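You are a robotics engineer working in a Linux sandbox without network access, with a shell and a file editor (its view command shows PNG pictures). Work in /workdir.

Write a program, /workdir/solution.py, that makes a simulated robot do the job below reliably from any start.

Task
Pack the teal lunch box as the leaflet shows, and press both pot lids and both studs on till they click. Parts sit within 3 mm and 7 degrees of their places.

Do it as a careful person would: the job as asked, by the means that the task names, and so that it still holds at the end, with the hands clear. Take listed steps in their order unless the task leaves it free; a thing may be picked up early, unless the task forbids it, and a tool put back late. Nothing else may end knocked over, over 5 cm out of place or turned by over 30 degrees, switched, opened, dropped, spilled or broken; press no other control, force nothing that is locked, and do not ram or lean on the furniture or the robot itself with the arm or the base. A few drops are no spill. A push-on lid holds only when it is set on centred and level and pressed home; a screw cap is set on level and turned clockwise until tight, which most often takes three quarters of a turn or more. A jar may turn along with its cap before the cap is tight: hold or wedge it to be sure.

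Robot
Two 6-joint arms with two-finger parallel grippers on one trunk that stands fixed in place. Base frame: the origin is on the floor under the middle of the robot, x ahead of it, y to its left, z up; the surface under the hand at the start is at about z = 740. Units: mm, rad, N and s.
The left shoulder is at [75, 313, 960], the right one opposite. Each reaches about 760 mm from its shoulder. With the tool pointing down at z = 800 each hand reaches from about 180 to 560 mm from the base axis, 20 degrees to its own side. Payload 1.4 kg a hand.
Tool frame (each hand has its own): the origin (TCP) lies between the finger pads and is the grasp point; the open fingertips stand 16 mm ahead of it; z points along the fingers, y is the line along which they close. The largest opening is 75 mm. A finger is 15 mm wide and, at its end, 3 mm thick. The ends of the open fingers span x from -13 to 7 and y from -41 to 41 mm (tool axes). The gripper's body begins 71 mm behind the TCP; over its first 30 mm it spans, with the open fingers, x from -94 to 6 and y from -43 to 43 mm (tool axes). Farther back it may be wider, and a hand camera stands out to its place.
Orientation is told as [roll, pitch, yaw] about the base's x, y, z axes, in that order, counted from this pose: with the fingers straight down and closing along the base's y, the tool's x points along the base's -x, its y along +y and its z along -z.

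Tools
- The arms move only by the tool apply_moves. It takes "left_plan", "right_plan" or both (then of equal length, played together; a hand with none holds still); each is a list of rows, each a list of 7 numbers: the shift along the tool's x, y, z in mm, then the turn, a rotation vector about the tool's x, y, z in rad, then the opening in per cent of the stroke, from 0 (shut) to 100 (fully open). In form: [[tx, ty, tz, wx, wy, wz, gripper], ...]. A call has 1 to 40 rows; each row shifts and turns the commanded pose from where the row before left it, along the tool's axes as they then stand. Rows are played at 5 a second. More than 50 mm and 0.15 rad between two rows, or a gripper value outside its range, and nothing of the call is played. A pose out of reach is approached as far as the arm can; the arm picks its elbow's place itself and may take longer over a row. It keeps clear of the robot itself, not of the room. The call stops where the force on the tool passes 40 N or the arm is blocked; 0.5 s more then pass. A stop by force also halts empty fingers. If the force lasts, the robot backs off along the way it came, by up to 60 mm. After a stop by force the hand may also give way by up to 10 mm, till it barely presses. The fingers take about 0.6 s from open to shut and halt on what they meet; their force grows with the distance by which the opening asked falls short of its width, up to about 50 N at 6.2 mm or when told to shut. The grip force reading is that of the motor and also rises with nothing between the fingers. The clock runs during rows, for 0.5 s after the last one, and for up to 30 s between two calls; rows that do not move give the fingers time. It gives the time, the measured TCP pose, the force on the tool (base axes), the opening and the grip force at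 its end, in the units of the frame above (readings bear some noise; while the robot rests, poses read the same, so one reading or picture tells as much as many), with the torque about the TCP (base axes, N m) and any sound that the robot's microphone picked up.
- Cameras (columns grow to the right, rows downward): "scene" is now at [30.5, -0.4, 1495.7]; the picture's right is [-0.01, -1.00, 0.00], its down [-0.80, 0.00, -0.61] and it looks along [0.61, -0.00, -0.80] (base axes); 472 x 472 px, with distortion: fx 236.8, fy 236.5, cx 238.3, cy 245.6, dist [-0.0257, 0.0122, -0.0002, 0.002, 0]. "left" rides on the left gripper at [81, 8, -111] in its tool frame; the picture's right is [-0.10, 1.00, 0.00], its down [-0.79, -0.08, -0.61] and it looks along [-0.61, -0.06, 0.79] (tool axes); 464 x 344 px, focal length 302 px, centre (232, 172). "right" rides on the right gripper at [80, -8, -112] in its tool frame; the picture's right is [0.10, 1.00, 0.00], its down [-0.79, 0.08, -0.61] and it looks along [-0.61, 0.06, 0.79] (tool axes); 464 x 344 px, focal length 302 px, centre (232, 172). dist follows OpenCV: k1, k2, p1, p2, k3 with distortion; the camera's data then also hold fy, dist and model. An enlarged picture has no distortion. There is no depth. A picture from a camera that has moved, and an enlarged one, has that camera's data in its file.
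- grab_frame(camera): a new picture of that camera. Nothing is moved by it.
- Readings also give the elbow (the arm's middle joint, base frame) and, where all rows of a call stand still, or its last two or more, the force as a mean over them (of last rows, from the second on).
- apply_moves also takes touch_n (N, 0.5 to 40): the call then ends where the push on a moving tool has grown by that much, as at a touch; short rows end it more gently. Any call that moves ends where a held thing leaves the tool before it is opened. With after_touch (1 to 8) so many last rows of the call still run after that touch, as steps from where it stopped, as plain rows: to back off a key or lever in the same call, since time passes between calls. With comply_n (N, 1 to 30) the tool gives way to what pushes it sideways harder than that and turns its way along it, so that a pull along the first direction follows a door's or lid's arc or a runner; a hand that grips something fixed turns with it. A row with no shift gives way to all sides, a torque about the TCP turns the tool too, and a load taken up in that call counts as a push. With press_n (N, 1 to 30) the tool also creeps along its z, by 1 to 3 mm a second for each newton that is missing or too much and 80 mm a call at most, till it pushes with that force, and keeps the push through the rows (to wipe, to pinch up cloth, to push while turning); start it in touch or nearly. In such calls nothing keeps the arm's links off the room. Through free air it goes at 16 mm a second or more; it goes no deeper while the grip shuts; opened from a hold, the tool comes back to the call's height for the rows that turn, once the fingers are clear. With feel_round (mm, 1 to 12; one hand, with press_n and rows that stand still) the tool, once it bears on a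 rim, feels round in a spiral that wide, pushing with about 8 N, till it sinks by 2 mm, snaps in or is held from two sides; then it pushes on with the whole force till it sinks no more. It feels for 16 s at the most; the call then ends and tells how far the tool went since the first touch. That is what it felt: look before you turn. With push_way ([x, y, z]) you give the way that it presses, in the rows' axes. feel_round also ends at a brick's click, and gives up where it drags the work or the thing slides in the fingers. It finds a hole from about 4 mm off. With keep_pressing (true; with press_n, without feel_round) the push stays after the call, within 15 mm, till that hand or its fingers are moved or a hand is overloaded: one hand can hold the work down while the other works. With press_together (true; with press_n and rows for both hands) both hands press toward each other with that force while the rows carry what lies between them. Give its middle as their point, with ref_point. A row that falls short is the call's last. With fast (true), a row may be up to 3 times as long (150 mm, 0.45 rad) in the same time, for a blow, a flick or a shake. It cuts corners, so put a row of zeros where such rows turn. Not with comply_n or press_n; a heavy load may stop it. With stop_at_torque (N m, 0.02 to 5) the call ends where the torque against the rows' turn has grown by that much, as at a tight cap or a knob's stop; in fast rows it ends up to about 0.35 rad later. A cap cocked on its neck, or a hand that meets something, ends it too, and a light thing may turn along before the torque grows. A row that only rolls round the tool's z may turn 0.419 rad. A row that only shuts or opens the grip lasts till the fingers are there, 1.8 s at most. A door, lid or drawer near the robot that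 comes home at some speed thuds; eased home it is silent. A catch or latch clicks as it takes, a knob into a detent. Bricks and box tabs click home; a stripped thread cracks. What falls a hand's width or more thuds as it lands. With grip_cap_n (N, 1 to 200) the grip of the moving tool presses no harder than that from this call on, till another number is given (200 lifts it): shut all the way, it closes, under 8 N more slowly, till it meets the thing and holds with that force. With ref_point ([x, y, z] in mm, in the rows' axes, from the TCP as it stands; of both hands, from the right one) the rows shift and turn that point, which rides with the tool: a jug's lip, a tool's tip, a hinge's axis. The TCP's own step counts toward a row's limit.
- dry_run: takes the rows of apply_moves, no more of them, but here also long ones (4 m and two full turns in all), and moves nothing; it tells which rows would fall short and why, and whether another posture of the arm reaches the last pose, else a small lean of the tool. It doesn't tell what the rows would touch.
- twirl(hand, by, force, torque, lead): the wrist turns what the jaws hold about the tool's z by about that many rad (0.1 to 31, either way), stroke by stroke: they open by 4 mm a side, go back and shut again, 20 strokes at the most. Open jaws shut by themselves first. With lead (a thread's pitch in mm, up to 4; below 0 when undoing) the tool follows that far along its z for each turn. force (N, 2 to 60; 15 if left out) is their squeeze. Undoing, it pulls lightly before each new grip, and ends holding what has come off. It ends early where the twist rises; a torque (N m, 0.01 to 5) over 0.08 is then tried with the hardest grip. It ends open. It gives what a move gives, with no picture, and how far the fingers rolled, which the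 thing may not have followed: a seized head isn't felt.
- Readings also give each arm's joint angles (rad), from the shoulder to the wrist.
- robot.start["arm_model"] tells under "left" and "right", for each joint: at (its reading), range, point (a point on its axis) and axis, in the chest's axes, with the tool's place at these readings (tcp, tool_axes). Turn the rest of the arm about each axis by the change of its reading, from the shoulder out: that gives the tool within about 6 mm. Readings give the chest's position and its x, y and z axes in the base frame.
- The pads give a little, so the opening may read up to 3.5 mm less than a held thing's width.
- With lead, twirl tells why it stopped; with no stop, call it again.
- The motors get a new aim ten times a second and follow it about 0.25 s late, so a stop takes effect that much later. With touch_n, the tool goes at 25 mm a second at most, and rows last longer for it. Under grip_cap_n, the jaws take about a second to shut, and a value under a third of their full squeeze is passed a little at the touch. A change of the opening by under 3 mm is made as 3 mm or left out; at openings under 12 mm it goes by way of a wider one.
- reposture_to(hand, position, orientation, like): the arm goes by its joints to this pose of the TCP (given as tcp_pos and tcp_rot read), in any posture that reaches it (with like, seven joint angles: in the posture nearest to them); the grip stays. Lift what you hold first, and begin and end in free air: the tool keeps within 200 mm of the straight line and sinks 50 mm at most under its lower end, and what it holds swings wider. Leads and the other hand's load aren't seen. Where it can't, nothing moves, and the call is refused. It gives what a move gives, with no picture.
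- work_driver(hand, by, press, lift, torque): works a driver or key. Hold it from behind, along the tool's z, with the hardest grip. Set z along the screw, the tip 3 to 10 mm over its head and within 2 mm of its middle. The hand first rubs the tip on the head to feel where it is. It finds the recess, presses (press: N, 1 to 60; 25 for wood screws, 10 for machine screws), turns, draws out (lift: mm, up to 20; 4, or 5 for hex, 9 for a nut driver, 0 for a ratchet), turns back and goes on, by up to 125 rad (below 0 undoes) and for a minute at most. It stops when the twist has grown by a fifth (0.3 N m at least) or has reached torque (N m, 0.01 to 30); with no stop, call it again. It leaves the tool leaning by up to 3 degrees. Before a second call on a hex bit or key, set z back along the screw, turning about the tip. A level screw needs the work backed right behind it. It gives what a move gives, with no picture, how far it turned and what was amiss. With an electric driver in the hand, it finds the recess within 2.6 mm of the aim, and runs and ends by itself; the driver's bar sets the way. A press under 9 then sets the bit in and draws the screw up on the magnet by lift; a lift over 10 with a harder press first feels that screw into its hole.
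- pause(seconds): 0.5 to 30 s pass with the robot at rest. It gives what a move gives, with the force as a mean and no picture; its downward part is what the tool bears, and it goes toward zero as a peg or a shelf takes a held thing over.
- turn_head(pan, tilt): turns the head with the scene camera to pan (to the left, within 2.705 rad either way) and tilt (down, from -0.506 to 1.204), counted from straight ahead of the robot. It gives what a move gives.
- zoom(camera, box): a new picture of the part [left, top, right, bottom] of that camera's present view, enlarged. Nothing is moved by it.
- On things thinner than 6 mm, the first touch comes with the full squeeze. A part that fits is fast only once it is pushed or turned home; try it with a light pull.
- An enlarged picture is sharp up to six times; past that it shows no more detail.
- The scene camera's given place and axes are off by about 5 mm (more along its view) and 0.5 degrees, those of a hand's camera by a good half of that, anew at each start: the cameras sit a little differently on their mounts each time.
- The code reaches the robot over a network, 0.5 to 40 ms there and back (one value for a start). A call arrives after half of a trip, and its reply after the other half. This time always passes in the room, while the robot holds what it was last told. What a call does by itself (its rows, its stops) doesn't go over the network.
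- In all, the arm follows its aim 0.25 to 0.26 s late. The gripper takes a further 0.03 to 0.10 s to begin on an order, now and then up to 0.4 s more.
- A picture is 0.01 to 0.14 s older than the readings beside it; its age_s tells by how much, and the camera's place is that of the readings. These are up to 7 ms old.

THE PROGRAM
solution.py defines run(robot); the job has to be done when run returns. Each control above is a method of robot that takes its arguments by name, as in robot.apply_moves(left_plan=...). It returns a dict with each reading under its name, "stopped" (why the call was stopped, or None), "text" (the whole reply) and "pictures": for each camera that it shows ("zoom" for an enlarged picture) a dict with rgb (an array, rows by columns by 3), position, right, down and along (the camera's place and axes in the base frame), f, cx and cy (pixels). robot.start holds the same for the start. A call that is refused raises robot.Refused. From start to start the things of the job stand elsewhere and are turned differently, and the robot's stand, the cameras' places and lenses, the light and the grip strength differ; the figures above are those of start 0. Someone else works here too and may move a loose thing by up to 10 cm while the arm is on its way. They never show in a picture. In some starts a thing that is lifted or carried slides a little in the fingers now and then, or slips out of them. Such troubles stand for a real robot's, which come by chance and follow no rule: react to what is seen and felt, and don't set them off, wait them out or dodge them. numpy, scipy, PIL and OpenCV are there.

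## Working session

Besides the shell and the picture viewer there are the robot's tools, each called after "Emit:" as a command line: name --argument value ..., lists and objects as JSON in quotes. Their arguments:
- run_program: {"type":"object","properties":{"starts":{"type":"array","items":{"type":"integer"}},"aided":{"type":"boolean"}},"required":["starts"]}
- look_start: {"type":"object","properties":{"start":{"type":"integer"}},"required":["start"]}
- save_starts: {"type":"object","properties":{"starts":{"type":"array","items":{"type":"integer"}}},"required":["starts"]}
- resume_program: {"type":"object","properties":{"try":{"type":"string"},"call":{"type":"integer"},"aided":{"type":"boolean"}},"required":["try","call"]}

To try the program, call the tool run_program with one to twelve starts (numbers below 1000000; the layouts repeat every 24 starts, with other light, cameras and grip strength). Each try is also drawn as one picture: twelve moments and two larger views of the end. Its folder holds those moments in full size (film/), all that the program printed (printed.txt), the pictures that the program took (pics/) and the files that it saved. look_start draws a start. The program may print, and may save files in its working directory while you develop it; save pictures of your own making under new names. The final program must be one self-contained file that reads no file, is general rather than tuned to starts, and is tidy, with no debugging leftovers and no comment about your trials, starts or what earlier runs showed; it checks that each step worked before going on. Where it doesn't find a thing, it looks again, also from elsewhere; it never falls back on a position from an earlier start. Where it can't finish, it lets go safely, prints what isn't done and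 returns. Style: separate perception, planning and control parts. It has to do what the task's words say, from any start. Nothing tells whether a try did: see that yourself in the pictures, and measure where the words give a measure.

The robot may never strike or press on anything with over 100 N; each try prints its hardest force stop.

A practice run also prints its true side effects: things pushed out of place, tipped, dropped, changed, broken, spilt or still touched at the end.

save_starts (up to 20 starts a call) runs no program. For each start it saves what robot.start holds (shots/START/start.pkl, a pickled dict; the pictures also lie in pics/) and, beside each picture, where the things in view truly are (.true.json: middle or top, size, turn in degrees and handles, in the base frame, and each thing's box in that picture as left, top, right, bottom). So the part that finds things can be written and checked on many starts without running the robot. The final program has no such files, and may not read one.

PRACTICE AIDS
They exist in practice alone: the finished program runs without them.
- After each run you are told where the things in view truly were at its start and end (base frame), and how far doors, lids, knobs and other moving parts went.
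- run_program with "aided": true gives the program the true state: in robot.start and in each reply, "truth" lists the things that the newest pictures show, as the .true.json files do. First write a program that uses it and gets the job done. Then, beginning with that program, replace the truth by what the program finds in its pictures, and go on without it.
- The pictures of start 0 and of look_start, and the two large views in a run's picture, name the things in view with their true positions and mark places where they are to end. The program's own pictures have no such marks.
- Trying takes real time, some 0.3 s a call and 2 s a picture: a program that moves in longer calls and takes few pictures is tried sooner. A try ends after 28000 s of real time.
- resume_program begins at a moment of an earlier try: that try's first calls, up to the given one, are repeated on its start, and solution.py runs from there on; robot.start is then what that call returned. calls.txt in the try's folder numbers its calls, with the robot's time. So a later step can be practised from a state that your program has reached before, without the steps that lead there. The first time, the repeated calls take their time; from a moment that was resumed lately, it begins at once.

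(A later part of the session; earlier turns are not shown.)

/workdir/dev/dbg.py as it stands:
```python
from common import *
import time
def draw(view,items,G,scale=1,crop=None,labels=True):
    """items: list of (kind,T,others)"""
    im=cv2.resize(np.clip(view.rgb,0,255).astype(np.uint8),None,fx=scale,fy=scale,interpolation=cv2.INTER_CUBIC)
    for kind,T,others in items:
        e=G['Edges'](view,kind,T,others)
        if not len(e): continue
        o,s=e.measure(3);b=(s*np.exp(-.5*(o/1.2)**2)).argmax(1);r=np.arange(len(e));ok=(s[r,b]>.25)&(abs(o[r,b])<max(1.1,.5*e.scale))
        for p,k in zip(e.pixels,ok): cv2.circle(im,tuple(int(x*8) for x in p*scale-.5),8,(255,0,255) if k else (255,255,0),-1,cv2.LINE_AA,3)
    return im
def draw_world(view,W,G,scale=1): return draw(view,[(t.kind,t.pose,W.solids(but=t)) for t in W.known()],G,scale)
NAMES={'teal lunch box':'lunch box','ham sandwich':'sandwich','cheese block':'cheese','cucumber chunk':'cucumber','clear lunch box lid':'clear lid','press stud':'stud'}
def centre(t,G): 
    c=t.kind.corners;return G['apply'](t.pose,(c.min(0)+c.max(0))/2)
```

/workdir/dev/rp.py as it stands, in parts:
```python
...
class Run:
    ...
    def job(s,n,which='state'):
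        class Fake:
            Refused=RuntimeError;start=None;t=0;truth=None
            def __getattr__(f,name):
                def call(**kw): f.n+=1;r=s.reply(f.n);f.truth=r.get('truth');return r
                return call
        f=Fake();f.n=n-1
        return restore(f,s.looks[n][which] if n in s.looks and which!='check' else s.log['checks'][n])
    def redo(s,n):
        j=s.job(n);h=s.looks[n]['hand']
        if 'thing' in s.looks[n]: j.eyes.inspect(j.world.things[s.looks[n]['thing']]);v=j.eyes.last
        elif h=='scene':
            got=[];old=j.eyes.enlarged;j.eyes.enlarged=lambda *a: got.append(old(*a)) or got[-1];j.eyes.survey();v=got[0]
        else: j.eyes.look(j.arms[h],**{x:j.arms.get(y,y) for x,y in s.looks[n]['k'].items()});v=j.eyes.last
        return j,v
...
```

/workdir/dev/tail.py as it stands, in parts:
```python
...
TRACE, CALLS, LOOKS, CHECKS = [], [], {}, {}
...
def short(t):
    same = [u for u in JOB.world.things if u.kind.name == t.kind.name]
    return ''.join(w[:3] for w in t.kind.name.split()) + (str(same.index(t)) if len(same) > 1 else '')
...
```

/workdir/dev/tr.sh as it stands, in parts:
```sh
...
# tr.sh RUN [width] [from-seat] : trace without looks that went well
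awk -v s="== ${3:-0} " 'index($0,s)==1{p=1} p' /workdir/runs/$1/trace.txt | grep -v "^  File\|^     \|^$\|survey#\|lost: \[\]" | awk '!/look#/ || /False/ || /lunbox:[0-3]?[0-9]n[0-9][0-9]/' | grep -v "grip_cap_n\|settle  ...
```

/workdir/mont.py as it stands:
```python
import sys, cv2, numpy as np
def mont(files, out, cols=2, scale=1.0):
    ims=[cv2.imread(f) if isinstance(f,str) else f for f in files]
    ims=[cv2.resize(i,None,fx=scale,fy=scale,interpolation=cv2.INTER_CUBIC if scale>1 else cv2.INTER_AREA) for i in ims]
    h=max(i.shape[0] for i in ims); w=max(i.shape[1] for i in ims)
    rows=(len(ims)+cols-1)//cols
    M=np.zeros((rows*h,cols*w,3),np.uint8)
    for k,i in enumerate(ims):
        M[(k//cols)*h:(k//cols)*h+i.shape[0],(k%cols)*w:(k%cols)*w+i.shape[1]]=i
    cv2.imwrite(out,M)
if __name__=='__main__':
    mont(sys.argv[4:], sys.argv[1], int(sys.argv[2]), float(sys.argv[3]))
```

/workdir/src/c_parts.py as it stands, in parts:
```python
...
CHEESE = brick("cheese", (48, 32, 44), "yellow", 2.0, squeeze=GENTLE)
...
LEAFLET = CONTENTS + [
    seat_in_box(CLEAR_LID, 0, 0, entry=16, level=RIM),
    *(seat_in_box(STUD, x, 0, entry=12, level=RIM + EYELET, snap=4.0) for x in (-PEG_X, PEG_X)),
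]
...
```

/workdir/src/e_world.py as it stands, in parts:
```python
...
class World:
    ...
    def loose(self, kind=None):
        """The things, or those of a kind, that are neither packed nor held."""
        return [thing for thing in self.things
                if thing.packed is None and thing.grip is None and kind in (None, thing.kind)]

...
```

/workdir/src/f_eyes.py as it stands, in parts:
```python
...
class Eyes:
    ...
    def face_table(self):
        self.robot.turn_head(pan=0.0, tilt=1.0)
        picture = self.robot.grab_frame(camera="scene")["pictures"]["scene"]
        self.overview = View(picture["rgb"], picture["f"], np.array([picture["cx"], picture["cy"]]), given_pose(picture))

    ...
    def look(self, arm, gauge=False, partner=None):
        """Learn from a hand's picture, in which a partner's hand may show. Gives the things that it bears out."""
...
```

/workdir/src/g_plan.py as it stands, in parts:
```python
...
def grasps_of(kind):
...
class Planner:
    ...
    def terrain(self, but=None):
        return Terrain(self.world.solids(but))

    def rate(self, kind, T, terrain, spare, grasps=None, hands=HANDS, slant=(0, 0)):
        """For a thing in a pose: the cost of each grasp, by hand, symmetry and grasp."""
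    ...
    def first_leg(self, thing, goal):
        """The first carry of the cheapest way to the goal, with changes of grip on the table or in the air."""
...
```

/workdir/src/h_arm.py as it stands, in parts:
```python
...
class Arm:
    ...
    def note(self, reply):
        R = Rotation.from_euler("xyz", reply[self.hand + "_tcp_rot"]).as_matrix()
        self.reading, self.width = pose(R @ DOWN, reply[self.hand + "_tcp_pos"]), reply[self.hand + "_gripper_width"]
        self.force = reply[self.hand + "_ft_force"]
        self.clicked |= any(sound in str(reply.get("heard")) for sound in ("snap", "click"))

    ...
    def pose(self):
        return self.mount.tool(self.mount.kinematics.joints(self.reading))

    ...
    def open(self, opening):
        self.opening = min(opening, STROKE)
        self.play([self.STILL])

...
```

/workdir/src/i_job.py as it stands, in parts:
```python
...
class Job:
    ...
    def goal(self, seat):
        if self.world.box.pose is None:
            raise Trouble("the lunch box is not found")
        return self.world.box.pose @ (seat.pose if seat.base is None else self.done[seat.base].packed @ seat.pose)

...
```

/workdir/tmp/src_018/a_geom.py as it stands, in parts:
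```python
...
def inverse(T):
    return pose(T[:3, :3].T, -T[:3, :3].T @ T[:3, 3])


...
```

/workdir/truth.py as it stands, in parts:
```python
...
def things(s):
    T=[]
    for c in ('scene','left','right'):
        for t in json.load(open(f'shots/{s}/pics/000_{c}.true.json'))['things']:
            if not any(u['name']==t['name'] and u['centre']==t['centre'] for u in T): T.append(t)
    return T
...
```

```bash
cd /workdir/dev; export OMP_NUM_THREADS=1; python3 - <<'E'
from common import *
for n in range(12):
    P=pickle.load(open(f'/workdir/tmp/w2_{n}.pkl','rb'))
    b=P[0][:2,3];print(n,b,P[1][:2,3]-b,P[2][:2,3]-b,(P[1][:2,3]+P[2][:2,3])/2-b, [round(np.degrees(np.arctan2(p[1,0],p[0,0])),1) for p in P[:3]])
E
python3 - <<'E'
from rp import *
R=Run('020_start4');j=R.job(256,'check');W=j.world;P=j.planner;seat=LEAFLET[6];t=W.loose(CHEESE)[0]
print(inverse(W.box.pose)@t.pose)
ter=P.terrain(but=t);G=grasps_of(CHEESE)
for sp in (8,6,4,1):
    c=P.rate(CHEESE,t.pose,ter,sp);print(sp,np.isfinite(c).sum(axis=(1,2)),c.min())
c=P.rate(CHEESE,j.goal(seat),ter,1);print(np.isfinite(c).sum(axis=(1,2)),c.min())
print(P.first_leg(t,j.goal(seat)))
E
```

```text
0 [510.87 111.67] [ 17.42 315.52] [  17.57 -314.26] [17.49  0.63] [np.float64(-93.4), np.float64(-90.0), np.float64(90.0)]
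1 [517.51   7.97] [ 24.17 307.37] [  13.26 -315.61] [18.71 -4.12] [np.float64(-90.3), np.float64(-91.3), np.float64(89.7)]
2 [473.23 166.36] [ 14.67 315.84] [  24.89 -315.35] [19.78  0.25] [np.float64(-89.5), np.float64(-89.3), np.float64(87.0)]
3 [449.6  -45.28] [ 26.73 321.5 ] [  25.8  -311.77] [26.26  4.87] [np.float64(-91.1), np.float64(-90.3), np.float64(90.8)]
4 [491.34 107.03] [ 40.83 320.2 ] [  41.52 -310.14] [41.18  5.03] [np.float64(-93.1), np.float64(-90.2), np.float64(89.8)]
5 [501.55  11.49] [ 29.18 311.38] [  23.37 -320.49] [26.27 -4.56] [np.float64(-93.7), np.float64(-90.5), np.float64(89.6)]
6 [475.77  62.45] [ 11.55 314.04] [   8.2  -316.45] [ 9.88 -1.2 ] [np.float64(-86.5), np.float64(-90.3), np.float64(89.7)]
7 [514.15 116.89] [ 15.2  315.07] [  14.9  -315.14] [15.05 -0.03] [np.float64(-90.0), np.float64(-90.0), np.float64(90.0)]
8 [468.24  62.44] [ 20.5  314.32] [  18.56 -316.94] [19.53 -1.31] [np.float64(-88.7), np.float64(-90.3), np.float64(89.6)]
9 [519.84 -33.69] [ 29.28 313.34] [  17.64 -315.97] [23.46 -1.31] [np.float64(-89.9), np.float64(-87.0), np.float64(89.9)]
10 [518.27  12.3 ] [ 28.44 314.99] [  14.51 -315.78] [21.47 -0.39] [np.float64(-90.1), np.float64(-91.5), np.float64(89.9)]
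11 [494.75  11.1 ] [ 41.94 317.3 ] [  40.88 -314.17] [41.41  1.56] [np.float64(-87.9), np.float64(-90.2), np.float64(89.9)]
[[ -1.   -0.   -0.    8.6]
 [  0.   -1.   -0.  -50.2]
 [ -0.   -0.    1.   26. ]
 [  0.    0.    0.    1. ]]
8 [0 0] inf
6 [0 0] inf
4 [12  0] 2.083752729087603
1 [104  26] 1.6005666927392599
[88 40] 1.6050118055848412
None
```

```bash
cd /workdir; for r in 020_start4 020_start2; do awk '/^== (4|5|6|7|8) /{p=1} /^== (9|13) /{p=0} p' runs/$r/trace.txt | grep -v "grip_cap" | sed 's/fooboa:[0-9nd]* *//; s/lidboa:[0-9nd]* *//' | grep "==\|take\|ERR\|sits" | cut -c1-190; done
```

```text
== 4 sandwich @147 t=166.9
  take san1 left at [315. 525. 763.] w52 lean0 skew0/0 cost1.9 
  look#158 l held[True 76 [-0.6 -0.1  0.   0.1 -0.3  0.1]] cam0.3/0.1 ERR[ 0.8  3.1 -0.2] tilt 0/0
  look#160 l held[True 71 [ 0.2  0.  -0.3 -0.1  0.2 -0. ]] cam1.1/0.3 lunbox:80 ERR[2.3 0.3 0.3] tilt 1/1
  look#164 l held[True 67/67 [ 0.   0.  -0.1 -0.  -0.  -0. ]] cam0.6/0.1 lunbox:79 ERR[ 2.4 -1.4  1.2] tilt 1/0
   place 1>2.6(0.6,-0.4)F1 -> True ERR[ 2.2 -0.7  0.7] tilt 0/0
  inspect#171 cam0.1/0.0 lunbox:82 san0:54 san1:69 ERR[0.5 0.1 0.2] tilt 0/0
  sits True [-0.3 -0.8  0.  -0.  -0.1 -0.1]
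== 5 sandwich @171 t=194.6
  take san0 left at [338. 245. 763.] w52 lean0 skew0/0 cost1.9 
  look#182 l held[True 75 [-0.6 -0.1  0.1  0.2  0.1 -0. ]] cam0.4/0.1 fla:59 ERR[0.6 0.3 0.3] tilt 0/0
  look#184 l held[True 69/69 [ 0.   0.  -0.1 -0.  -0.1  0. ]] cam1.8/0.2 lunbox:80 fla:71 (1.1s) ERR[0.8 0.4 1.1] tilt 1/1
  look#187 l held[True 74 [ 0.1 -0.  -0.2  0.1  0.1  0.1]] cam0.2/0.1 lunbox:81 fla:72 ERR[0.6 1.1 1.1] tilt 0/0
   place 1>3.9(0.9,0.3)F2 1>2.5(0.8,-0.2)F1 -> True ERR[ 0.5 -1.1  0.7] tilt 0/0
  inspect#197 cam0.0/0.0 lunbox:82 san0:61d2 ERR[1.1 0.3 0.2] tilt 0/0
  sits True [-1.1  1.2  0.1 -0.2 -0.   0.4]
== 6 cheese @197 t=224.1
  take che left at [547. 616. 756.] w44 lean30 skew0/0 cost7.4 VIA
  look#207 l held[True 86 [ 0.1  0.  -0.8 -0.1  0.3  0.5]] cam0.4/0.1 ERR[4.4 0.1 2.4] tilt 1/90
  look#209 l held[True 86 [ 0.1 -0.  -0.2  0.1  0.2  0.1]] cam0.3/0.0 ERR[3.5 1.4 2.2] tilt 1/90
  inspect#215 cam0.0/0.0 redpot:66 che:96 ERR[3.5 1.2 0.2] tilt 0/90
== 6 cheese @215 t=246.7
  take che left at [545. 616. 756.] w44 lean30 skew0/0 cost7.4 VIA
  look#224 l held[True 89 [-4.7  0.  -2.8 -0.4  0.5  0.5]] cam0.1/0.1 ERR[3.5 1.4 1.7] tilt 1/90
  look#226 l held[True 92 [-0.1 -0.  -0.2  0.  -0.2 -0.3]] cam0.7/0.2 yelpotlid:86 ERR[-0.4  0.8  1.1] tilt 0/90
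  inspect#232 cam0.1/0.0 lunbox:85 che:95 redpotlid:96 yelpotlid:90 ERR[-1.   0.6  0.2] tilt 0/90
== 6 cheese @232 t=274.3
  take che right at [ 322. -123.  756.] w48 lean37 skew0/0 cost3.6 
  look#242 r held[True 92 [ 0.6  0.1 -0.7 -0.1 -0.3 -0. ]] cam0.4/0.1 redpotlid:89 ERR[0.7 0.1 0.1] tilt 0/90
  look#244 r held[True 90 [-0.1 -0.  -0.1  0.2 -0.7 -0.1]] cam1.1/0.5 lunbox:76 ERR[ 0.7 -0.9 -0.2] tilt 1/179
  look#247 r held[True 89 [ 0.1  0.  -0.3 -0.  -0.  -0. ]] cam0.5/0.1 lunbox:77 ERR[ 1.2 -0.5 -0. ] tilt 0/179
   place 1>2.0(-1.5,-0.3)F1 1>2.0(-1.5,-0.5)F1 1>0.6(-0.9,1.4)F1 1>1.6(-0.3,-0.3)F2 -> True ERR[ 2.5 -1.9  0.8] tilt 0/180
  inspect#256 cam0.0/0.0 lunbox:80 che:81d2 ERR[ 0.5 -0.1  0.1] tilt 0/180
  sits False [-1.  -2.4 -0.   0.  -0.1 -0.5]
== 6 cheese @256 t=308.6
  TROUBLE no cheese is found that can be taken
== 7 cucumber @256 t=308.6
  take cuc left at [343. 322. 762.] w35 lean15 skew0/0 cost0.5 
  look#266 l held[True 76 [ 0.8 -0.1  0.4  0.2 -0.3 -0. ]] cam0.5/0.1 fla:75 ERR[1.1 1.2 0.8] tilt 1/0
  look#268 l held[True 63/64 [ 0.1  0.   0.  -0.   0.   0. ]] cam0.7/0.1 lunbox:75 che:84 clelid:69 ERR[-0.6 -0.9  1.2] tilt 0/1
  look#271 l held[True 54/56 [-0.   0.   0.  -0.1 -0.   0. ]] cam0.4/0.1 lunbox:70 che:92 clelid:68 ERR[ 0.3 -0.7  0.3] tilt 0/1
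   place 1>1.9(-0.8,1.1)F0 1>2.0(0.5,0.8)F1 2>2.9(0.1,0.4)F2 -> True ERR[ 0.6 -0.2  0. ] tilt 0/1
  inspect#280 cam0.0/0.0 lunbox:79 che:80 cuc:50 ERR[-0.3 -0.3  0.2] tilt 0/0
  sits True [-0.2 -0.8  0.   0.2  0.2  0. ]
== 8 flapjack @280 t=338.2
  take fla left at [461. 309. 771.] w48 lean15 skew0/0 cost2.0 
  look#289 l held[True 67/64 [-0.3 -0.  -0.1 -0.1 -0.3  0.1]] cam0.4/0.1 lunbox:75 yelpot:80 redpot:70d2 ERR[ 2.4 -0.1  0. ] tilt 0/0
  look#291 l held[True 76 [ 0.2 -0.  -0.  -0.1  0.3  0.1]] cam0.9/0.2 lunbox:70 ERR[ 0.4 -1.  -0.1] tilt 1/0
  look#294 l held[True 68/61 [ 0.1  0.  -0.2 -0.   0.2  0.1]] cam0.2/0.0 lunbox:59 (1.3s) ERR[ 0.6 -0.8 -0.3] tilt 0/0
   place 1>3.0(-0.1,-0.7)F1 -> True ERR[ 0.1 -1.5 -0.4] tilt 0/0
  inspect#303 cam0.1/0.0 lunbox:74d2 che:81 fla:73 ERR[-0.3 -0.5  0.6] tilt 0/0
  sits True [-0.5 -0.6 -0.   0.  -0.   0.2]
== 4 sandwich @140 t=169.5
  take san0 left at [306. 427. 763.] w52 lean8 skew0/0 cost1.9 
  look#152 l held[True 91 [-1.5  0.   0.4  0.   0.   0.1]] cam0.1/0.1 fla:71 ERR[-1.9 -1.1  0.1] tilt 0/0
  look#154 l held[True 90 [-0.1 -0.   0.2  0.  -0.1  0. ]] cam0.9/0.2 lunbox:82 ERR[-0.5  1.1  0.3] tilt 1/0
  look#157 l held[True 92 [-0.  -0.   0.1  0.   0.  -0. ]] cam0.6/0.1 lunbox:83 redpot:93 ERR[-0.3  0.4  0.5] tilt 0/0
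   place 1>2.7(-0.3,-1.1)F2 1>2.5(-0.0,-1.5)F0 1>2.0(-0.3,-1.0)F2 1>1.5(-1.1,-1.0)F0 1>1.0(0.1,0.7)F0 -> True ERR[0.3 1.5 0.2] tilt 0/0
  inspect#167 cam0.0/0.0 lunbox:79 che:80 fla:70 san0:60 stu1:93 redpot:78 ERR[-0.   1.   0.2] tilt 0/0
  sits True [-0.1 -0.2  0.  -0.   0.1  0.1]
== 5 sandwich @167 t=198.4
  take san1 left at [530. 576. 773.] w52 lean30 skew0/0 cost2.3 
  look#177 l held[True 87 [-0.1  0.  -0.9  0.1 -0.  -0. ]] cam0.4/0.0 cuc:4n57 yelpot:75 ERR[-1.9  1.9  0.6] tilt 0/0
  look#179 l held[True 88 [ 0.2 -0.  -0.3  0.1  0.2  0. ]] cam0.8/0.5 lunbox:76 che:71 ERR[-0.3 -0.2  0.2] tilt 0/0
  look#182 l held[True 90 [ 0.1 -0.  -0.1 -0.   0.1  0. ]] cam0.4/0.1 lunbox:77 che:74 ERR[ 1.  -1.2 -0.2] tilt 0/1
   place 1>2.0(-1.6,0.3)F1 1>2.3(-0.4,0.6)F1 -> True ERR[ 1.7  0.1 -0.6] tilt 0/0
  inspect#189 cam0.1/0.0 lunbox:79 che:84 san1:53 fla:69 stu1:91 redpot:82 ERR[-0.9 -0.3  0.1] tilt 1/0
  sits False [-0.4 -2.5  0.   0.5  0.1 -0.2]
== 5 sandwich @189 t=225.4
  take san1 left at [436. 240. 767.] w52 lean1 skew0/0 cost3.9 
  look#198 l held[True 87 [ 0.6 -0.  -0.1  0.   0.1  0. ]] cam0.3/0.0 lunbox:72 che:63 ERR[-0.4  0.4  0.6] tilt 0/0
  look#200 l held[True 79 [0.  0.  0.  0.  0.1 0. ]] cam1.1/0.3 lunbox:85 fla:51 ERR[-0.7  0.1  0.6] tilt 0/0
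  look#203 l held[True 81 [-0.  -0.   0.   0.   0.1  0. ]] cam0.4/0.1 lunbox:83 fla:66 ERR[-0.6 -0.1  0.6] tilt 0/0
   place 1>1.5(0.6,1.2)F2 1>1.4(0.3,0.7)F1 -> True ERR[-1.  -1.   0.5] tilt 0/0
  inspect#210 cam0.1/0.0 lunbox:77 che:80 san1:54 fla:70 stu1:93 redpot:74 ERR[-1.3  0.1  0.2] tilt 0/0
  sits True [-1.8  0.1  0.1  0.3  0.2  0.1]
== 6 cheese @210 t=252.1
  take che left at [272. 205. 762.] w48 lean7 skew0/0 cost0.7 
  look#219 l held[True 95 [ 0.2 -0.  -0.2 -0.1  0.3  0.1]] cam0.0/0.0 lunbox:38n39 ERR[ 1.4 -0.7 -0.4] tilt 0/0
  look#221 l held[True 85 [ 0.1 -0.  -0.4 -0.   0.2 -0. ]] cam0.4/0.3 lunbox:77 clelid:70 ERR[ 0.1 -0.6 -0.6] tilt 0/1
  look#225 l held[True 95 [ 0.2  0.  -0.2 -0.1  0.  -0. ]] cam0.3/0.0 lunbox:80 clelid:64 ERR[ 0.1 -0.6  0.4] tilt 0/1
   place 1>2.2(0.0,-0.8)F1 -> True ERR[0.4 0.1 0.3] tilt 0/1
  inspect#231 cam0.0/0.0 lunbox:73 che:76d2 fla:70 stu1:93 redpot:75 ERR[-0.6 -0.6  0.1] tilt 0/0
  sits True [ 0.6 -1.9 -0.  -0.  -0.2 -0.2]
== 7 cucumber @231 t=276.5
  take cuc left at [540. 670. 757.] w35 lean45 skew0/0 cost6.4 VIA
== 7 cucumber @233 t=280.5
  take cuc left at [536. 667. 762.] w35 lean38 skew0/0 cost1.3 
  look#243 l held[True 59/59 [-1.4 -0.1 -0.3  0.2 -1.1 -0.1]] cam0.9/0.1 ERR[-3.4  3.   1.8] tilt 2/0
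  look#245 l held[True 89 [-0.  -0.1 -1.   0.3  0.8 -0. ]] cam0.6/0.2 lunbox:78 ERR[-0.6 -0.1  0.4] tilt 1/2
  look#248 l held[True 77 [-0. -0. -0.  0.  0. -0.]] cam0.2/0.1 lunbox:77 ERR[-0.7 -0.3  0.7] tilt 0/1
   place 1>1.0(-0.9,0.7)F4 1>1.3(-0.1,0.1)F1 -> True ERR[-1.1 -0.5  0.5] tilt 0/1
  inspect#255 cam0.1/0.0 lunbox:73 cuc:53 fla:70 stu1:89 redpot:74 ERR[-0.7 -0.5  0.1] tilt 0/0
  sits True [-0.1 -0.8 -0.  -0.2 -0.2  0. ]
== 8 flapjack @255 t=306.6
  take fla left at [416. 360. 772.] w48 lean15 skew0/0 cost1.1 
  look#265 l held[True 75 [-0.6  0.1 -0.1 -0.1 -0.5  0.2]] cam0.2/0.1 lunbox:80 yelpot:44n56 ERR[-1.5  0.5 -0.6] tilt 0/0
  look#267 l held[True 80 [-0.1 -0.  -0.  -0.   0.2  0. ]] cam0.5/0.2 lunbox:76 ERR[0.1 0.8 0.3] tilt 1/0
  look#270 l held[True 68/68 [ 0.   0.  -0.1 -0.1  0.   0. ]] cam0.2/0.0 lunbox:71 ERR[ 0.1  0.  -0.4] tilt 0/0
   place 1>2.5(0.7,0.8)F1 1>2.0(0.7,0.7)F1 2>2.6(0.4,-0.5)F0 -> True ERR[ 0.3 -0.6  0.3] tilt 0/0
  inspect#279 cam0.0/0.0 lunbox:72d2 fla:75 stu1:92 redpot:79 ERR[0.6 0.3 0.7] tilt 0/0
  sits True [-1.5  0.8  0.  -0.  -0.  -1.1]
== 4 sandwich @388 t=467.6
  take san0 left at [510. 239. 770.] w52 lean6 skew0/0 cost4.2 
  look#398 l held[True 75 [ 0.   0.2  2.8 -0.  -4.2  0.2]] cam0.4/0.2 lunbox:68 san1:76 ERR[-0.9 -1.3  2.1] tilt 4/3
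  look#400 l held[True 74 [-0.2 -0.3  1.   0.5 -1.6 -0.2]] cam0.3/0.1 lunbox:79 san1:70 ERR[-0.6 -1.1  1.5] tilt 1/2
  look#403 l held[True 75 [-0.1 -0.   0.3  0.  -0.5 -0. ]] cam0.4/0.2 lunbox:70 san1:50 ERR[-1.8 -1.   0.9] tilt 1/1
   place 1>2.8(1.5,-0.1)F0 1>1.4(0.8,0.8)F1 1>1.8(1.9,-0.3)F1 1>1.0(-0.3,0.3)F0 -> True ERR[-1.5 -0.7  0.2] tilt 0/0
  inspect#412 cam0.1/0.0 lunbox:64 che:75 san1:54 cuc:53 fla:77 san0:65 stu1:93 ERR[-0.6  0.8  0.2] tilt 0/0
  sits True [-1.9  0.4  0.  -0.1  0.  -0.1]
```

```bash
cd /workdir/dev; export OMP_NUM_THREADS=1; cat > bl.py <<'E'
"""replay a look at the bottom of each food placement; compare with the later inspect"""
from rp import *
A=[]
for name in sys.argv[1:]:
    R=Run(name)
    for n,c in R.calls.items():
        if c['call']=='grab_frame' and n not in R.looks and c['kw']['camera']!='scene':
            m=max(k for k in R.looks if k<n);j=R.job(m,'after');arm=j.arms[c['kw']['camera']]
            if arm.load is None: continue
            t=arm.load;arm.note(R.calls[n-1]);j.robot.n=n-1;rel=lambda: (inverse(j.world.box.pose)@arm.pose@t.grip)[:3,3]
            a=rel();j.eyes.look(arm);b=rel();line=TRACE[-1];k=j.world.things.index(t)
            m=min(k for k in R.looks if k>n and 'thing' in R.looks[k]);j2,_=R.redo(m);z=(inverse(j2.world.box.pose)@j2.world.things[k].pose)[:3,3]
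            print(name,n,short(j2.world.things[k]),a-z,b-z,line[12:150]);A.append(np.r_[a-z,b-z])
A=np.array(A);print(A.mean(0),A.std(0))
E
python3 bl.py 020_start2 020_start4
```

```text
020_start2 163 san0 [-0.6  0.3  1. ] [0.3 2.1 0. ]  held[True 67/80 [-1.9  0.1  1.  -0.2  7.6 -0.2]] cam0.4/0.0 lunbox:76 fooboa:37n67 redpot:87 ERR[ 2.   0.7 -0.8] tilt 8/0
020_start2 185 san1 [-0.1  2.2  2.2] [0.7 1.  2.1]  held[True 93 [-0.  -0.  -0.1 -0.  -0.1  0. ]] cam0.5/0.1 lunbox:75 che:82 ERR[ 0.1 -1.  -0.7] tilt 0/0
020_start2 206 san1 [1.1 0.2 1.3] [0.5 0.  1.2]  held[True 81 [-0.1 -0.   0.   0.  -0.4  0. ]] cam0.1/0.0 lunbox:72 fooboa:75 fla:77 ERR[-1.1 -0.3  0.4] tilt 1/0
020_start2 227 che [0.3 2.  2.2] [0.1 1.5 2.4]  held[True 90 [ 0.   0.  -0.1  0.  -0.1  0. ]] cam0.1/0.1 lunbox:72 ERR[-0.2  0.3  0.5] tilt 0/1
020_start2 251 cuc [0.  0.7 1.3] [-0.   0.8  0.9]  held[True 83 [-0.  0. -0. -0.  0. -0.]] cam0.4/0.1 lunbox:66 lidboa:53 ERR[-0.9 -0.5  0.1] tilt 0/1
020_start2 275 fla [ 2.1 -0.4  2.6] [0.5 0.2 2.6]  held[True 44/43 [ 0.  0. -0. -0.  0. -0.]] cam0.4/0.1 lunbox:73 lidboa:76d2 ERR[0.8 0.8 0.3] tilt 0/0
020_start2 408 san0 [ 1.6 -0.7  1. ] [ 1.2 -0.3 -0.8]  held[True 42/65 [-0.5 -0.   1.8 -0.1  6.2  0.1]] cam0.1/0.0 lunbox:77 san1:37n171 fooboa:47n31 ERR[-1.2 -0.2 -1.5] tilt 6/0
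020_start4 167 san1 [0.6 1.4 2.6] [0.1 1.  2.2]  held[True 89 [ 0.   0.  -0.1 -0.  -0.2 -0.1]] cam0.5/0.0 lunbox:77 ERR[ 1.8 -0.2  0.4] tilt 0/0
020_start4 193 san0 [ 1.3 -0.5  2.4] [-0.2  0.   2.4]  held[True 78 [-0.1 -0.  -0.1  0.  -0.3  0. ]] cam0.7/0.1 lunbox:72 fooboa:54 fla:76 ERR[1.5 0.6 0.6] tilt 1/0
020_start4 252 che [1.3 2.  1.7] [-0.4  1.7  0.9]  held[True 82 [-0.1 -0.  -0.1  0.  -0.2  0. ]] cam1.1/0.1 lunbox:73 ERR[ 2.3 -0.6  0. ] tilt 0/180
020_start4 276 cuc [-0.2  0.9  2.8] [0.2 1.  3.3]  held[True 48/48 [0. 0. 0. 0. 0. 0.]] cam0.4/0.0 lunbox:65 che:93 lidboa:59 ERR[ 0.7 -0.6  0.5] tilt 0/1
020_start4 299 fla [1.1 0.5 3. ] [0.2 1.2 2.9]  held[True 41/37 [ 0.  0. -0.  0.  0.  0.]] cam0.6/0.1 lunbox:69 lidboa:78d2 ERR[ 0.9 -0.7 -0.5] tilt 0/0
[0.7 0.7 2.  0.3 0.9 1.7] [0.8 1.  0.7 0.4 0.7 1.2]
```

```bash
cd /workdir; cat src/d_vision.py
```

```text
# ----------------------------------------------------------------------------------------------
# Perception: fitting a thing's outline to a picture
# ----------------------------------------------------------------------------------------------

TABLE_TINT = np.array([180.0, 140.0, 100.0])  # pictures are balanced so that the table has this colour
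COLOURS = {  # hue (degrees), saturation and value, each as lowest, highest and the width of the fade beyond
    "teal": ((162, 197, 12), (0.25, 1, 0.12), (0.06, 9, 0.04)),
    "blue": ((201, 224, 6), (0.3, 1, 0.12), (0.25, 9, 0.1)),
    "lime": ((61, 105, 7), (0.45, 1, 0.2), (0.25, 9, 0.1)),
    "green": ((58, 125, 8), (0.42, 1, 0.2), (0.05, 0.75, 0.15)),
    "pale": ((52, 100, 6), (0.13, 0.42, 0.06), (0.35, 9, 0.1)),
    "red": ((-16, 16, 6), (0.4, 1, 0.2), (0.22, 9, 0.1)),
    "jam": ((-22, 8, 6), (0.4, 1, 0.2), (0.2, 9, 0.1)),
    "yellow": ((37, 54, 3), (0.52, 1, 0.16), (0.4, 9, 0.12)),
    "brown": ((22, 34, 3), (0.72, 1, 0.14), (0.25, 0.9, 0.1)),
    "bread": ((34, 52, 3.5), (0.22, 0.68, 0.08), (0.4, 9, 0.1)),
    "crumb": ((34, 48, 2.5), (0.2, 0.42, 0.06), (0.7, 9, 0.1)),
    "glare": ((24, 50, 3), (0.17, 0.3, 0.04), (0.72, 9, 0.08)),
    "ham": ((-15, 20, 4), (0.3, 0.8, 0.1), (0.3, 1.1, 0.1)),
    "wood": ((26, 42, 4), (0.45, 0.9, 0.1), (0.35, 1.1, 0.1)),
    "white": ((-30, 330, 1), (0, 0.22, 0.07), (0.62, 9, 0.15)),
}


def window(x, low, high, fade):
    return np.clip((x - low) / fade + 1, 0, 1) * np.clip((high - x) / fade + 1, 0, 1)


def likeness(rgb, colours):
    """How well (0 to 1) balanced colours fit any of the named ones."""
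    hue, saturation, value = cv2.split(cv2.cvtColor(np.float32(rgb) / 255, cv2.COLOR_RGB2HSV))
    channels = (hue + 30) % 360 - 30, saturation, value
    return np.max([np.prod([window(x, *limits) for x, limits in zip(channels, COLOURS[colour])], axis=0)
                   for colour in colours.split()], axis=0)


@cache
def akin(colours, others):
    """Whether two sets of named colours can look the same."""
    return any(all(a[0] < b[1] and b[0] < a[1] for a, b in zip(COLOURS[one], COLOURS[other]))
               for one in colours.split() for other in others.split() if one in COLOURS and other in COLOURS)


def unveiled(profiles):
    """Rows of colours that are seen through the clear lid, as they would be without it."""
    return (profiles - 0.92 * profiles.min(axis=(1, 2), keepdims=True)) * 2.2


@dataclass(eq=False)
class View:
    """A picture without distortion, and where its camera is believed to be."""
    rgb: np.ndarray
    focal: float
    centre: np.ndarray
    pose: np.ndarray
    in_the_way: list = field(default_factory=list)  # the solids of the robot and its load, placed from the camera

    @property
    def screens(self):
        return [(self.pose @ T, solid, colour) for T, solid, colour in self.in_the_way]

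    def screen(self, solids):
        self.in_the_way += [(inverse(self.pose) @ T, solid, colour) for T, solid, colour in solids]

    @property
    def eye(self):
        return self.pose[:3, 3]

    def project(self, points):
        local = (points - self.eye) @ self.pose[:3, :3]
        return local[..., :2] / np.maximum(local[..., 2:], 1.0) * self.focal + self.centre, local[..., 2]

    def in_front(self, corners):
        """Of a convex piece, the part that lies in front of the camera."""
        depth = (corners - self.eye) @ self.pose[:3, 2] - 25.0
        front = depth > 0
        a, b = corners[front, None], corners[None, ~front]
        share = depth[front, None] / (depth[front, None] - depth[None, ~front])
        return np.vstack([corners[front], (a + (b - a) * share[..., None]).reshape(-1, 3)])

    def rays(self, pixels):
        """The steps along the pixels' lines of sight for one unit of depth."""
        flat = (np.asarray(pixels, float) - self.centre) / self.focal
        return flat @ self.pose[:3, :2].T + self.pose[:3, 2]

    def at_level(self, pixels, level):
        rays = self.rays(pixels)
        return self.eye + rays * (level - self.eye[2]) / np.minimum(rays[..., 2:], -1e-3)

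    def covers(self, pixels, border=4):
        return ((pixels > border) & (pixels < np.array(self.rgb.shape[1::-1]) - border)).all(axis=-1)

    def sample(self, pixels):
        return cv2.remap(self.rgb, np.float32(pixels - 0.5), None, cv2.INTER_LINEAR, borderMode=cv2.BORDER_REPLICATE)


def placed_solids(kind, T):
    return [(T, solid, colour) for solid, colour in kind.solids]


def robot_solids(pieces, T=np.eye(4)):
    return [(T, Solid(piece), "robot") for piece in pieces]


def in_line(view, solids, middle, radius):
    """Those of the solids that may overlap a ball in the picture."""
    if not solids:
        return []
    offsets = np.array([T[:3, :3] @ solid.centre + T[:3, 3] for T, solid, _ in solids] + [middle]) - view.eye
    sizes = np.array([solid.radius for _, solid, _ in solids] + [radius]) + 20
    cones = np.arcsin(np.minimum(sizes / np.linalg.norm(offsets, axis=1), 1))
    apart = np.arccos(np.clip(unit(offsets[:-1]) @ unit(offsets[-1]), -1, 1))
    return list(itertools.compress(solids, apart < cones[:-1] + cones[-1]))


def first_met(view, solids, points, margin=0.0, clear=False):
    """The colour of the first opaque (or clear) solid on each line of sight, and its distance over the point's."""
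    colours, shares = np.full(len(points), "", object), np.full(len(points), np.inf)
    rays = unit(points - view.eye)
    for T, solid, colour in (item for item in solids if (item[2] == "clear") == clear):
        offset = apply(T, solid.centre) - view.eye
        near = np.flatnonzero(offset @ offset - (rays @ offset) ** 2 < (solid.radius + margin + 1) ** 2)
        if len(near):
            back = inverse(T)
            share = solid.entry(apply(back, view.eye), apply(back, points[near]), margin)
            first = share < shares[near]
            colours[near[first]], shares[near[first]] = colour, share[first]
    return colours, shares


def contour(view, corners, spacing):
    """Points along the outline of a convex piece as the camera sees it, and their outward normals in the picture."""
    corners = view.in_front(corners)
    pixels, depth = view.project(corners)
    hull = cv2.convexHull(np.float32(pixels), returnPoints=False).ravel() if len(corners) else []
    if len(hull) < 3:
        return np.zeros((0, 3)), np.zeros((0, 2))
    following = np.roll(hull, -1)
    sides = pixels[following] - pixels[hull]
    lengths = np.linalg.norm(sides, axis=1)
    ends = np.cumsum(lengths)
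    run = np.arange(spacing / 2, ends[-1], spacing)
    side = np.searchsorted(ends, run)
    a, b, share = hull[side], following[side], 1 - (ends[side] - run) / lengths[side]
    share = (share * depth[a] / (share * depth[a] + (1 - share) * depth[b]))[:, None]
    return corners[a] * (1 - share) + corners[b] * share, unit(sides[side, ::-1] * (1, -1))


class Edges:
    """The edge points that a thing in a given pose should show, and what the picture has across each of them."""

    def __init__(self, view, kind, T, others, outer_only=False):
        self.view = view
        scale = view.focal / max(view.project(T[:3, 3])[1], 50.0)
        spacing = np.clip(kind.radius * scale / 12, 2.5, 7.0)
        outlines = [(*contour(view, apply(T, corners), spacing), colour, style)
                    for corners, colour, style in kind.outlines if style == "outer" or not outer_only]
        points, normals = (np.vstack([outline[k] for outline in outlines]) for k in (0, 1))
        colours, styles = (np.repeat([outline[k] for outline in outlines], [len(o[0]) for o in outlines])
                           for k in (2, 3))
        pixels, depth = view.project(points)
        outer = styles == "outer"
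        beside = view.eye + view.rays(pixels + 0.8 * normals * outer[:, None]) * (depth[:, None] - 1.5)
        keep, blends = view.covers(pixels), np.zeros(len(points), bool)  # blends: a like colour lies behind
        own, screens = placed_solids(kind, T), view.screens
        for solids, margin in ((screens, 1.5), (own, -0.2), (others, 0.3)):
            met, share = first_met(view, solids, beside[keep], margin)
            blends[keep] |= outer[keep] & np.fromiter(map(akin, met, colours[keep]), bool)
            keep[keep] = (share > 1) & ~((met == colours[keep]) & outer[keep] & (solids is own))
        if len({colour for _, colour in kind.solids}) > 1:  # a piece of which a mere sliver shows has no clear edge
            met, _ = first_met(view, own, view.eye + view.rays(pixels - 3 * normals)[keep])
            keep[keep] = met == colours[keep]
        self.pixels, self.normals, self.colours, self.styles, self.blends = (
            a[keep] for a in (pixels, normals, colours, styles, blends))
        self.veiled = first_met(view, screens + own + others, beside[keep], clear=True)[1] < 1
        self.scale, self.unlit = scale, None  # unlit: too dark to tell, once it is measured
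        across = self.normals @ view.pose[:3, :2].T
        lean = np.sum(self.normals * (self.pixels - view.centre), axis=1, keepdims=True) / view.focal
        gradient = (across - lean * view.pose[:3, 2]) * view.focal / depth[keep, None]
        self.jacobian = np.c_[gradient, np.cross(points[keep] - T[:3, 3], gradient)]  # pixels per nudge of T

    def __len__(self):
        return len(self.pixels)

    def measure(self, reach):
        """Offsets across each edge point (pixels), and how much each of them looks like that edge (0 to 1)."""
        steps = np.arange(-int(2 * reach) - 7, int(2 * reach) + 8) / 2
        lines = self.pixels[:, None] + steps[:, None] * self.normals[:, None]
        along = self.normals[:, None, ::-1] * (1, -1)
        profile = sum(self.view.sample(lines + k * along) for k in (-1.2, 0, 1.2)) / 3
        self.unlit = profile[:, len(steps) // 2 - 6:len(steps) // 2 + 7].max(axis=(1, 2)) < 50
        profile[self.veiled] = unveiled(profile[self.veiled])
        slope = 2 * gaussian_filter1d(profile, 1.4, axis=1, order=1)
        inner, outer = (sum(np.roll(profile, way * k, axis=1) for k in (3, 4, 5, 6)) / 4 for way in (1, -1))
        strength, match = np.linalg.norm(slope, axis=2), np.zeros(profile.shape[:2])
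        for colour, style in set(zip(self.colours, self.styles)):
            rows = (self.colours == colour) & (self.styles == style)
            if colour == "black":
                match[rows] = window(inner[rows].max(2) / (outer[rows].max(2) + 1), 0, 0.62, 0.15) * window(
                    np.ptp(inner[rows], axis=2), 0, 45, 15) * window(outer[rows].max(2), 70, 999, 25)
                continue
            inside = likeness(inner[rows], colour)
            outside = likeness(outer[rows], colour.replace("bread glare", "crumb glare"))  # shaded wood is like bread
            if style == "outer":
                match[rows] = inside * (1 - np.where(self.blends[rows, None], 0.3, 0.8) * outside)
            else:
                match[rows] = inside * outside
            if style in ("bright", "dark"):
                strength[rows] = np.maximum(slope[rows].sum(axis=2) * (-0.55 if style == "bright" else 0.55), 0)
        before, after = np.roll(strength, 1, axis=1), np.roll(strength, -1, axis=1)
        peak = (strength >= before) & (strength > after)
        offsets = steps + 0.25 * (before - after) / np.minimum(before - 2 * strength + after, -1e-6) * peak
        score = peak * match * window(strength, 5, 999, 3.5) * (0.6 + 0.4 * np.minimum(strength / 25, 1))
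        return offsets[:, 7:-7], score[:, 7:-7]


@dataclass(eq=False)
class Fit:
    """A pose fitted to a picture. The picture's cost of a nudge x of it is x.information.x - 2 pull.x."""
    pose: np.ndarray
    quality: float = 0.0  # the share of its edge points that the picture bears out
    count: int = 0
    information: np.ndarray = None
    pull: np.ndarray = None
    surprise: float = 0.0  # its squared distance from the expected pose, in deviations

    @property
    def support(self):
        """The edge points that it explains beyond chance, less a toll for being unlikely."""
        return (self.quality - 0.2) * self.count - 4 * np.log1p(self.surprise / 4)

    @property
    def sound(self):
        """Whether it is taken for the thing; the more edge points, the smaller a share of them will do."""
        return self.quality > min(0.5, 0.33 + 17 / (self.count + 1))


def fit_outline(view, kind, expected, spread, others, start=None):
    """The likeliest pose of a thing, given the picture and a prior of that mean and covariance."""
    T, stiffness = expected if start is None else start, np.linalg.inv(spread)
    others, reach = in_line(view, others, T[:3, 3], kind.radius), None
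    for _ in range(6):
        edges = Edges(view, kind, T, others, outer_only=reach is None or reach > 6)
        if len(edges) < 10:
            return Fit(T, count=len(edges))
        J, rows = edges.jacobian, np.arange(len(edges))
        finest = max(1.5, 0.7 * edges.scale)
        reach = reach or np.clip(2.5 * np.sqrt(np.sum(J @ spread * J, axis=1).mean()), 2 * finest, 24)
        offsets, score = edges.measure(reach + 1)
        step, drift = np.zeros(6), difference(T, expected)
        for width in np.maximum(reach * np.array([0.7, 0.55, 0.4, 0.3]), 0.6 * finest):
            misses = offsets - (J @ step)[:, None]
            best = (score * np.exp(-0.5 * (misses / width) ** 2)).argmax(axis=1)
            offset, miss, found = offsets[rows, best], misses[rows, best], score[rows, best]
            weight = found / (1 + (2 * miss / width) ** 2) / (0.7 * width) ** 2
            information = J.T @ (J * weight[:, None])
            step = np.linalg.solve(information + stiffness, J.T @ (weight * offset) - stiffness @ drift)
        T, miss = nudged(T, step), offset - J @ step
        if reach <= finest:
            break
        reach = max(reach / 2, finest)
    borne_out = window(found, 0.35, 1, 0.25) * window(np.abs(miss), 0, 0.45 * finest, 0.45 * finest)
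    share = np.where(edges.unlit, 0.15, np.where(edges.blends | (edges.styles != "outer"), 0.4, 1.0))
    drift = difference(T, expected)
    return Fit(T, borne_out @ share / (share.sum() + 3), len(edges), information, J.T @ (weight * miss),
               drift @ stiffness @ drift)


def best_fit(view, kind, expected, spread, others, tries):
    """Fit from the expected pose and, while that leaves doubt, from so many other likely poses."""
    best, chance = fit_outline(view, kind, expected, spread, others), np.random.default_rng(0)
    for k in range(tries if best.count >= 10 else 0):
        if best.quality < 0.8:
            start = nudged(best.pose if k % 2 else expected, chance.multivariate_normal(np.zeros(6), 0.4 * spread))
            best = max(best, fit_outline(view, kind, expected, spread, others, start), key=lambda fit: fit.support)
    return best


def silhouette(view, kind, T, shape, origin=(0, 0), scale=1.0, own=False):
    """A mask of the thing in a part of the picture; with own, less the wooden pieces."""
    mask = np.zeros(shape, np.uint8)
    for corners, colour, style in kind.outlines:
        pixels, _ = view.project(view.in_front(apply(T, corners)))
        if style == "outer" and len(pixels) and np.ptp(corners, axis=0).all():
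            hull = cv2.convexHull(np.int32(((pixels - origin) * scale - 0.5) * 8))
            cv2.fillConvexPoly(mask, hull, int(not own or colour != "wood"), shift=3)
    return mask


def likely_poses(view, kind, evidence, ground):
    """Resting poses whose silhouettes match the blobs of a map of the thing's colours, as (score, pose)."""
    found = []
    blobs = cv2.morphologyEx(np.uint8(evidence > 0.5), cv2.MORPH_OPEN, np.ones((3, 3), np.uint8))
    count, _, stats, middles = cv2.connectedComponentsWithStats(blobs)
    for (left, top, width, height, area), middle in zip(stats[1:], middles[1:]):
        spot = view.at_level(middle, TABLE + 20)
        density = view.focal / view.project(spot)[1]
        if area > 0.25 * np.prod(sorted(kind.size)[:2]) * density ** 2:
            found += match_blob(view, kind, evidence, ground, middle, (left, top, width, height))
    return sorted(found, key=lambda item: -item[0])


def match_blob(view, kind, evidence, ground, middle, bounds):
    """The best matches of each way of resting with one blob, as (score, pose)."""
    found, density = [], view.focal / view.project(view.at_level(middle, TABLE + 20))[1]
    scale = min(1.0, 22 / (np.sqrt(np.prod(sorted(kind.size)[1:])) * density / 2))
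    half = int(1.25 * kind.radius * density * scale) + 4
    slack = np.array(bounds[2:]) * scale / 2 + 0.3 * half
    size = np.int32(2 * (slack + half)) + 1
    origin = np.array(bounds[:2]) + np.array(bounds[2:]) / 2 - size / 2 / scale
    M = np.c_[np.eye(2) * scale, -origin * scale + (scale - 1) / 2]
    patch = cv2.warpAffine(cv2.blur(evidence, (int(1 / scale + 0.5),) * 2), M, tuple(size))
    for rest in kind.rests:
        height = kind.standing(rest, 0)[2, 3]
        spot = view.at_level(middle, ground(view.at_level(middle, TABLE + height)) + height)
        span = 360 / kind.sides if abs(rest[2, 2]) > 0.5 else 180 if kind.two_way else 360
        matches = []
        for yaw in np.arange(0, span, 10 if span > 20 else 20):
            T = pose(p=spot) @ spin(EZ, yaw) @ rest
            inside = silhouette(view, kind, T, (2 * half,) * 2, middle - half / scale, scale, own=True)
            around = cv2.dilate(inside, np.ones((7, 7), np.uint8)) - inside
            template = np.float32(inside / max(inside.sum(), 1) - 0.8 * around / max(around.sum(), 1))
            _, score, _, corner = cv2.minMaxLoc(cv2.matchTemplate(patch, template, cv2.TM_CCORR))
            pixel = origin + (np.array(corner) + half) / scale
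            level = ground(view.at_level(pixel, spot[2])) + height
            matches.append((score, yaw, pose(T[:3, :3], view.at_level(pixel, level))))
        matches.sort(key=lambda match: -match[0])
        apart = [m for m in matches if 25 < abs(m[1] - matches[0][1]) < span - 25]
        found += [(score, T) for score, _, T in matches[:1] + apart[:1] if score > 0.15]
    return found
```

```bash
cd /workdir/dev; export OMP_NUM_THREADS=1; python3 rp.py 020_start2 388 s=2 c=1 v; python3 - <<'E'
import cv2
im=cv2.imread('/workdir/tmp/a.png');print(im.shape)
E
```

```text
  inspect#388 cam0.1/0.0 lunbox:65 che:74 fooboa:63 san1:53 cuc:52 fla:77 san0:46n72 stu1:93 ERR[0. 0. 0.] tilt 0/0
(944, 944, 3)
```

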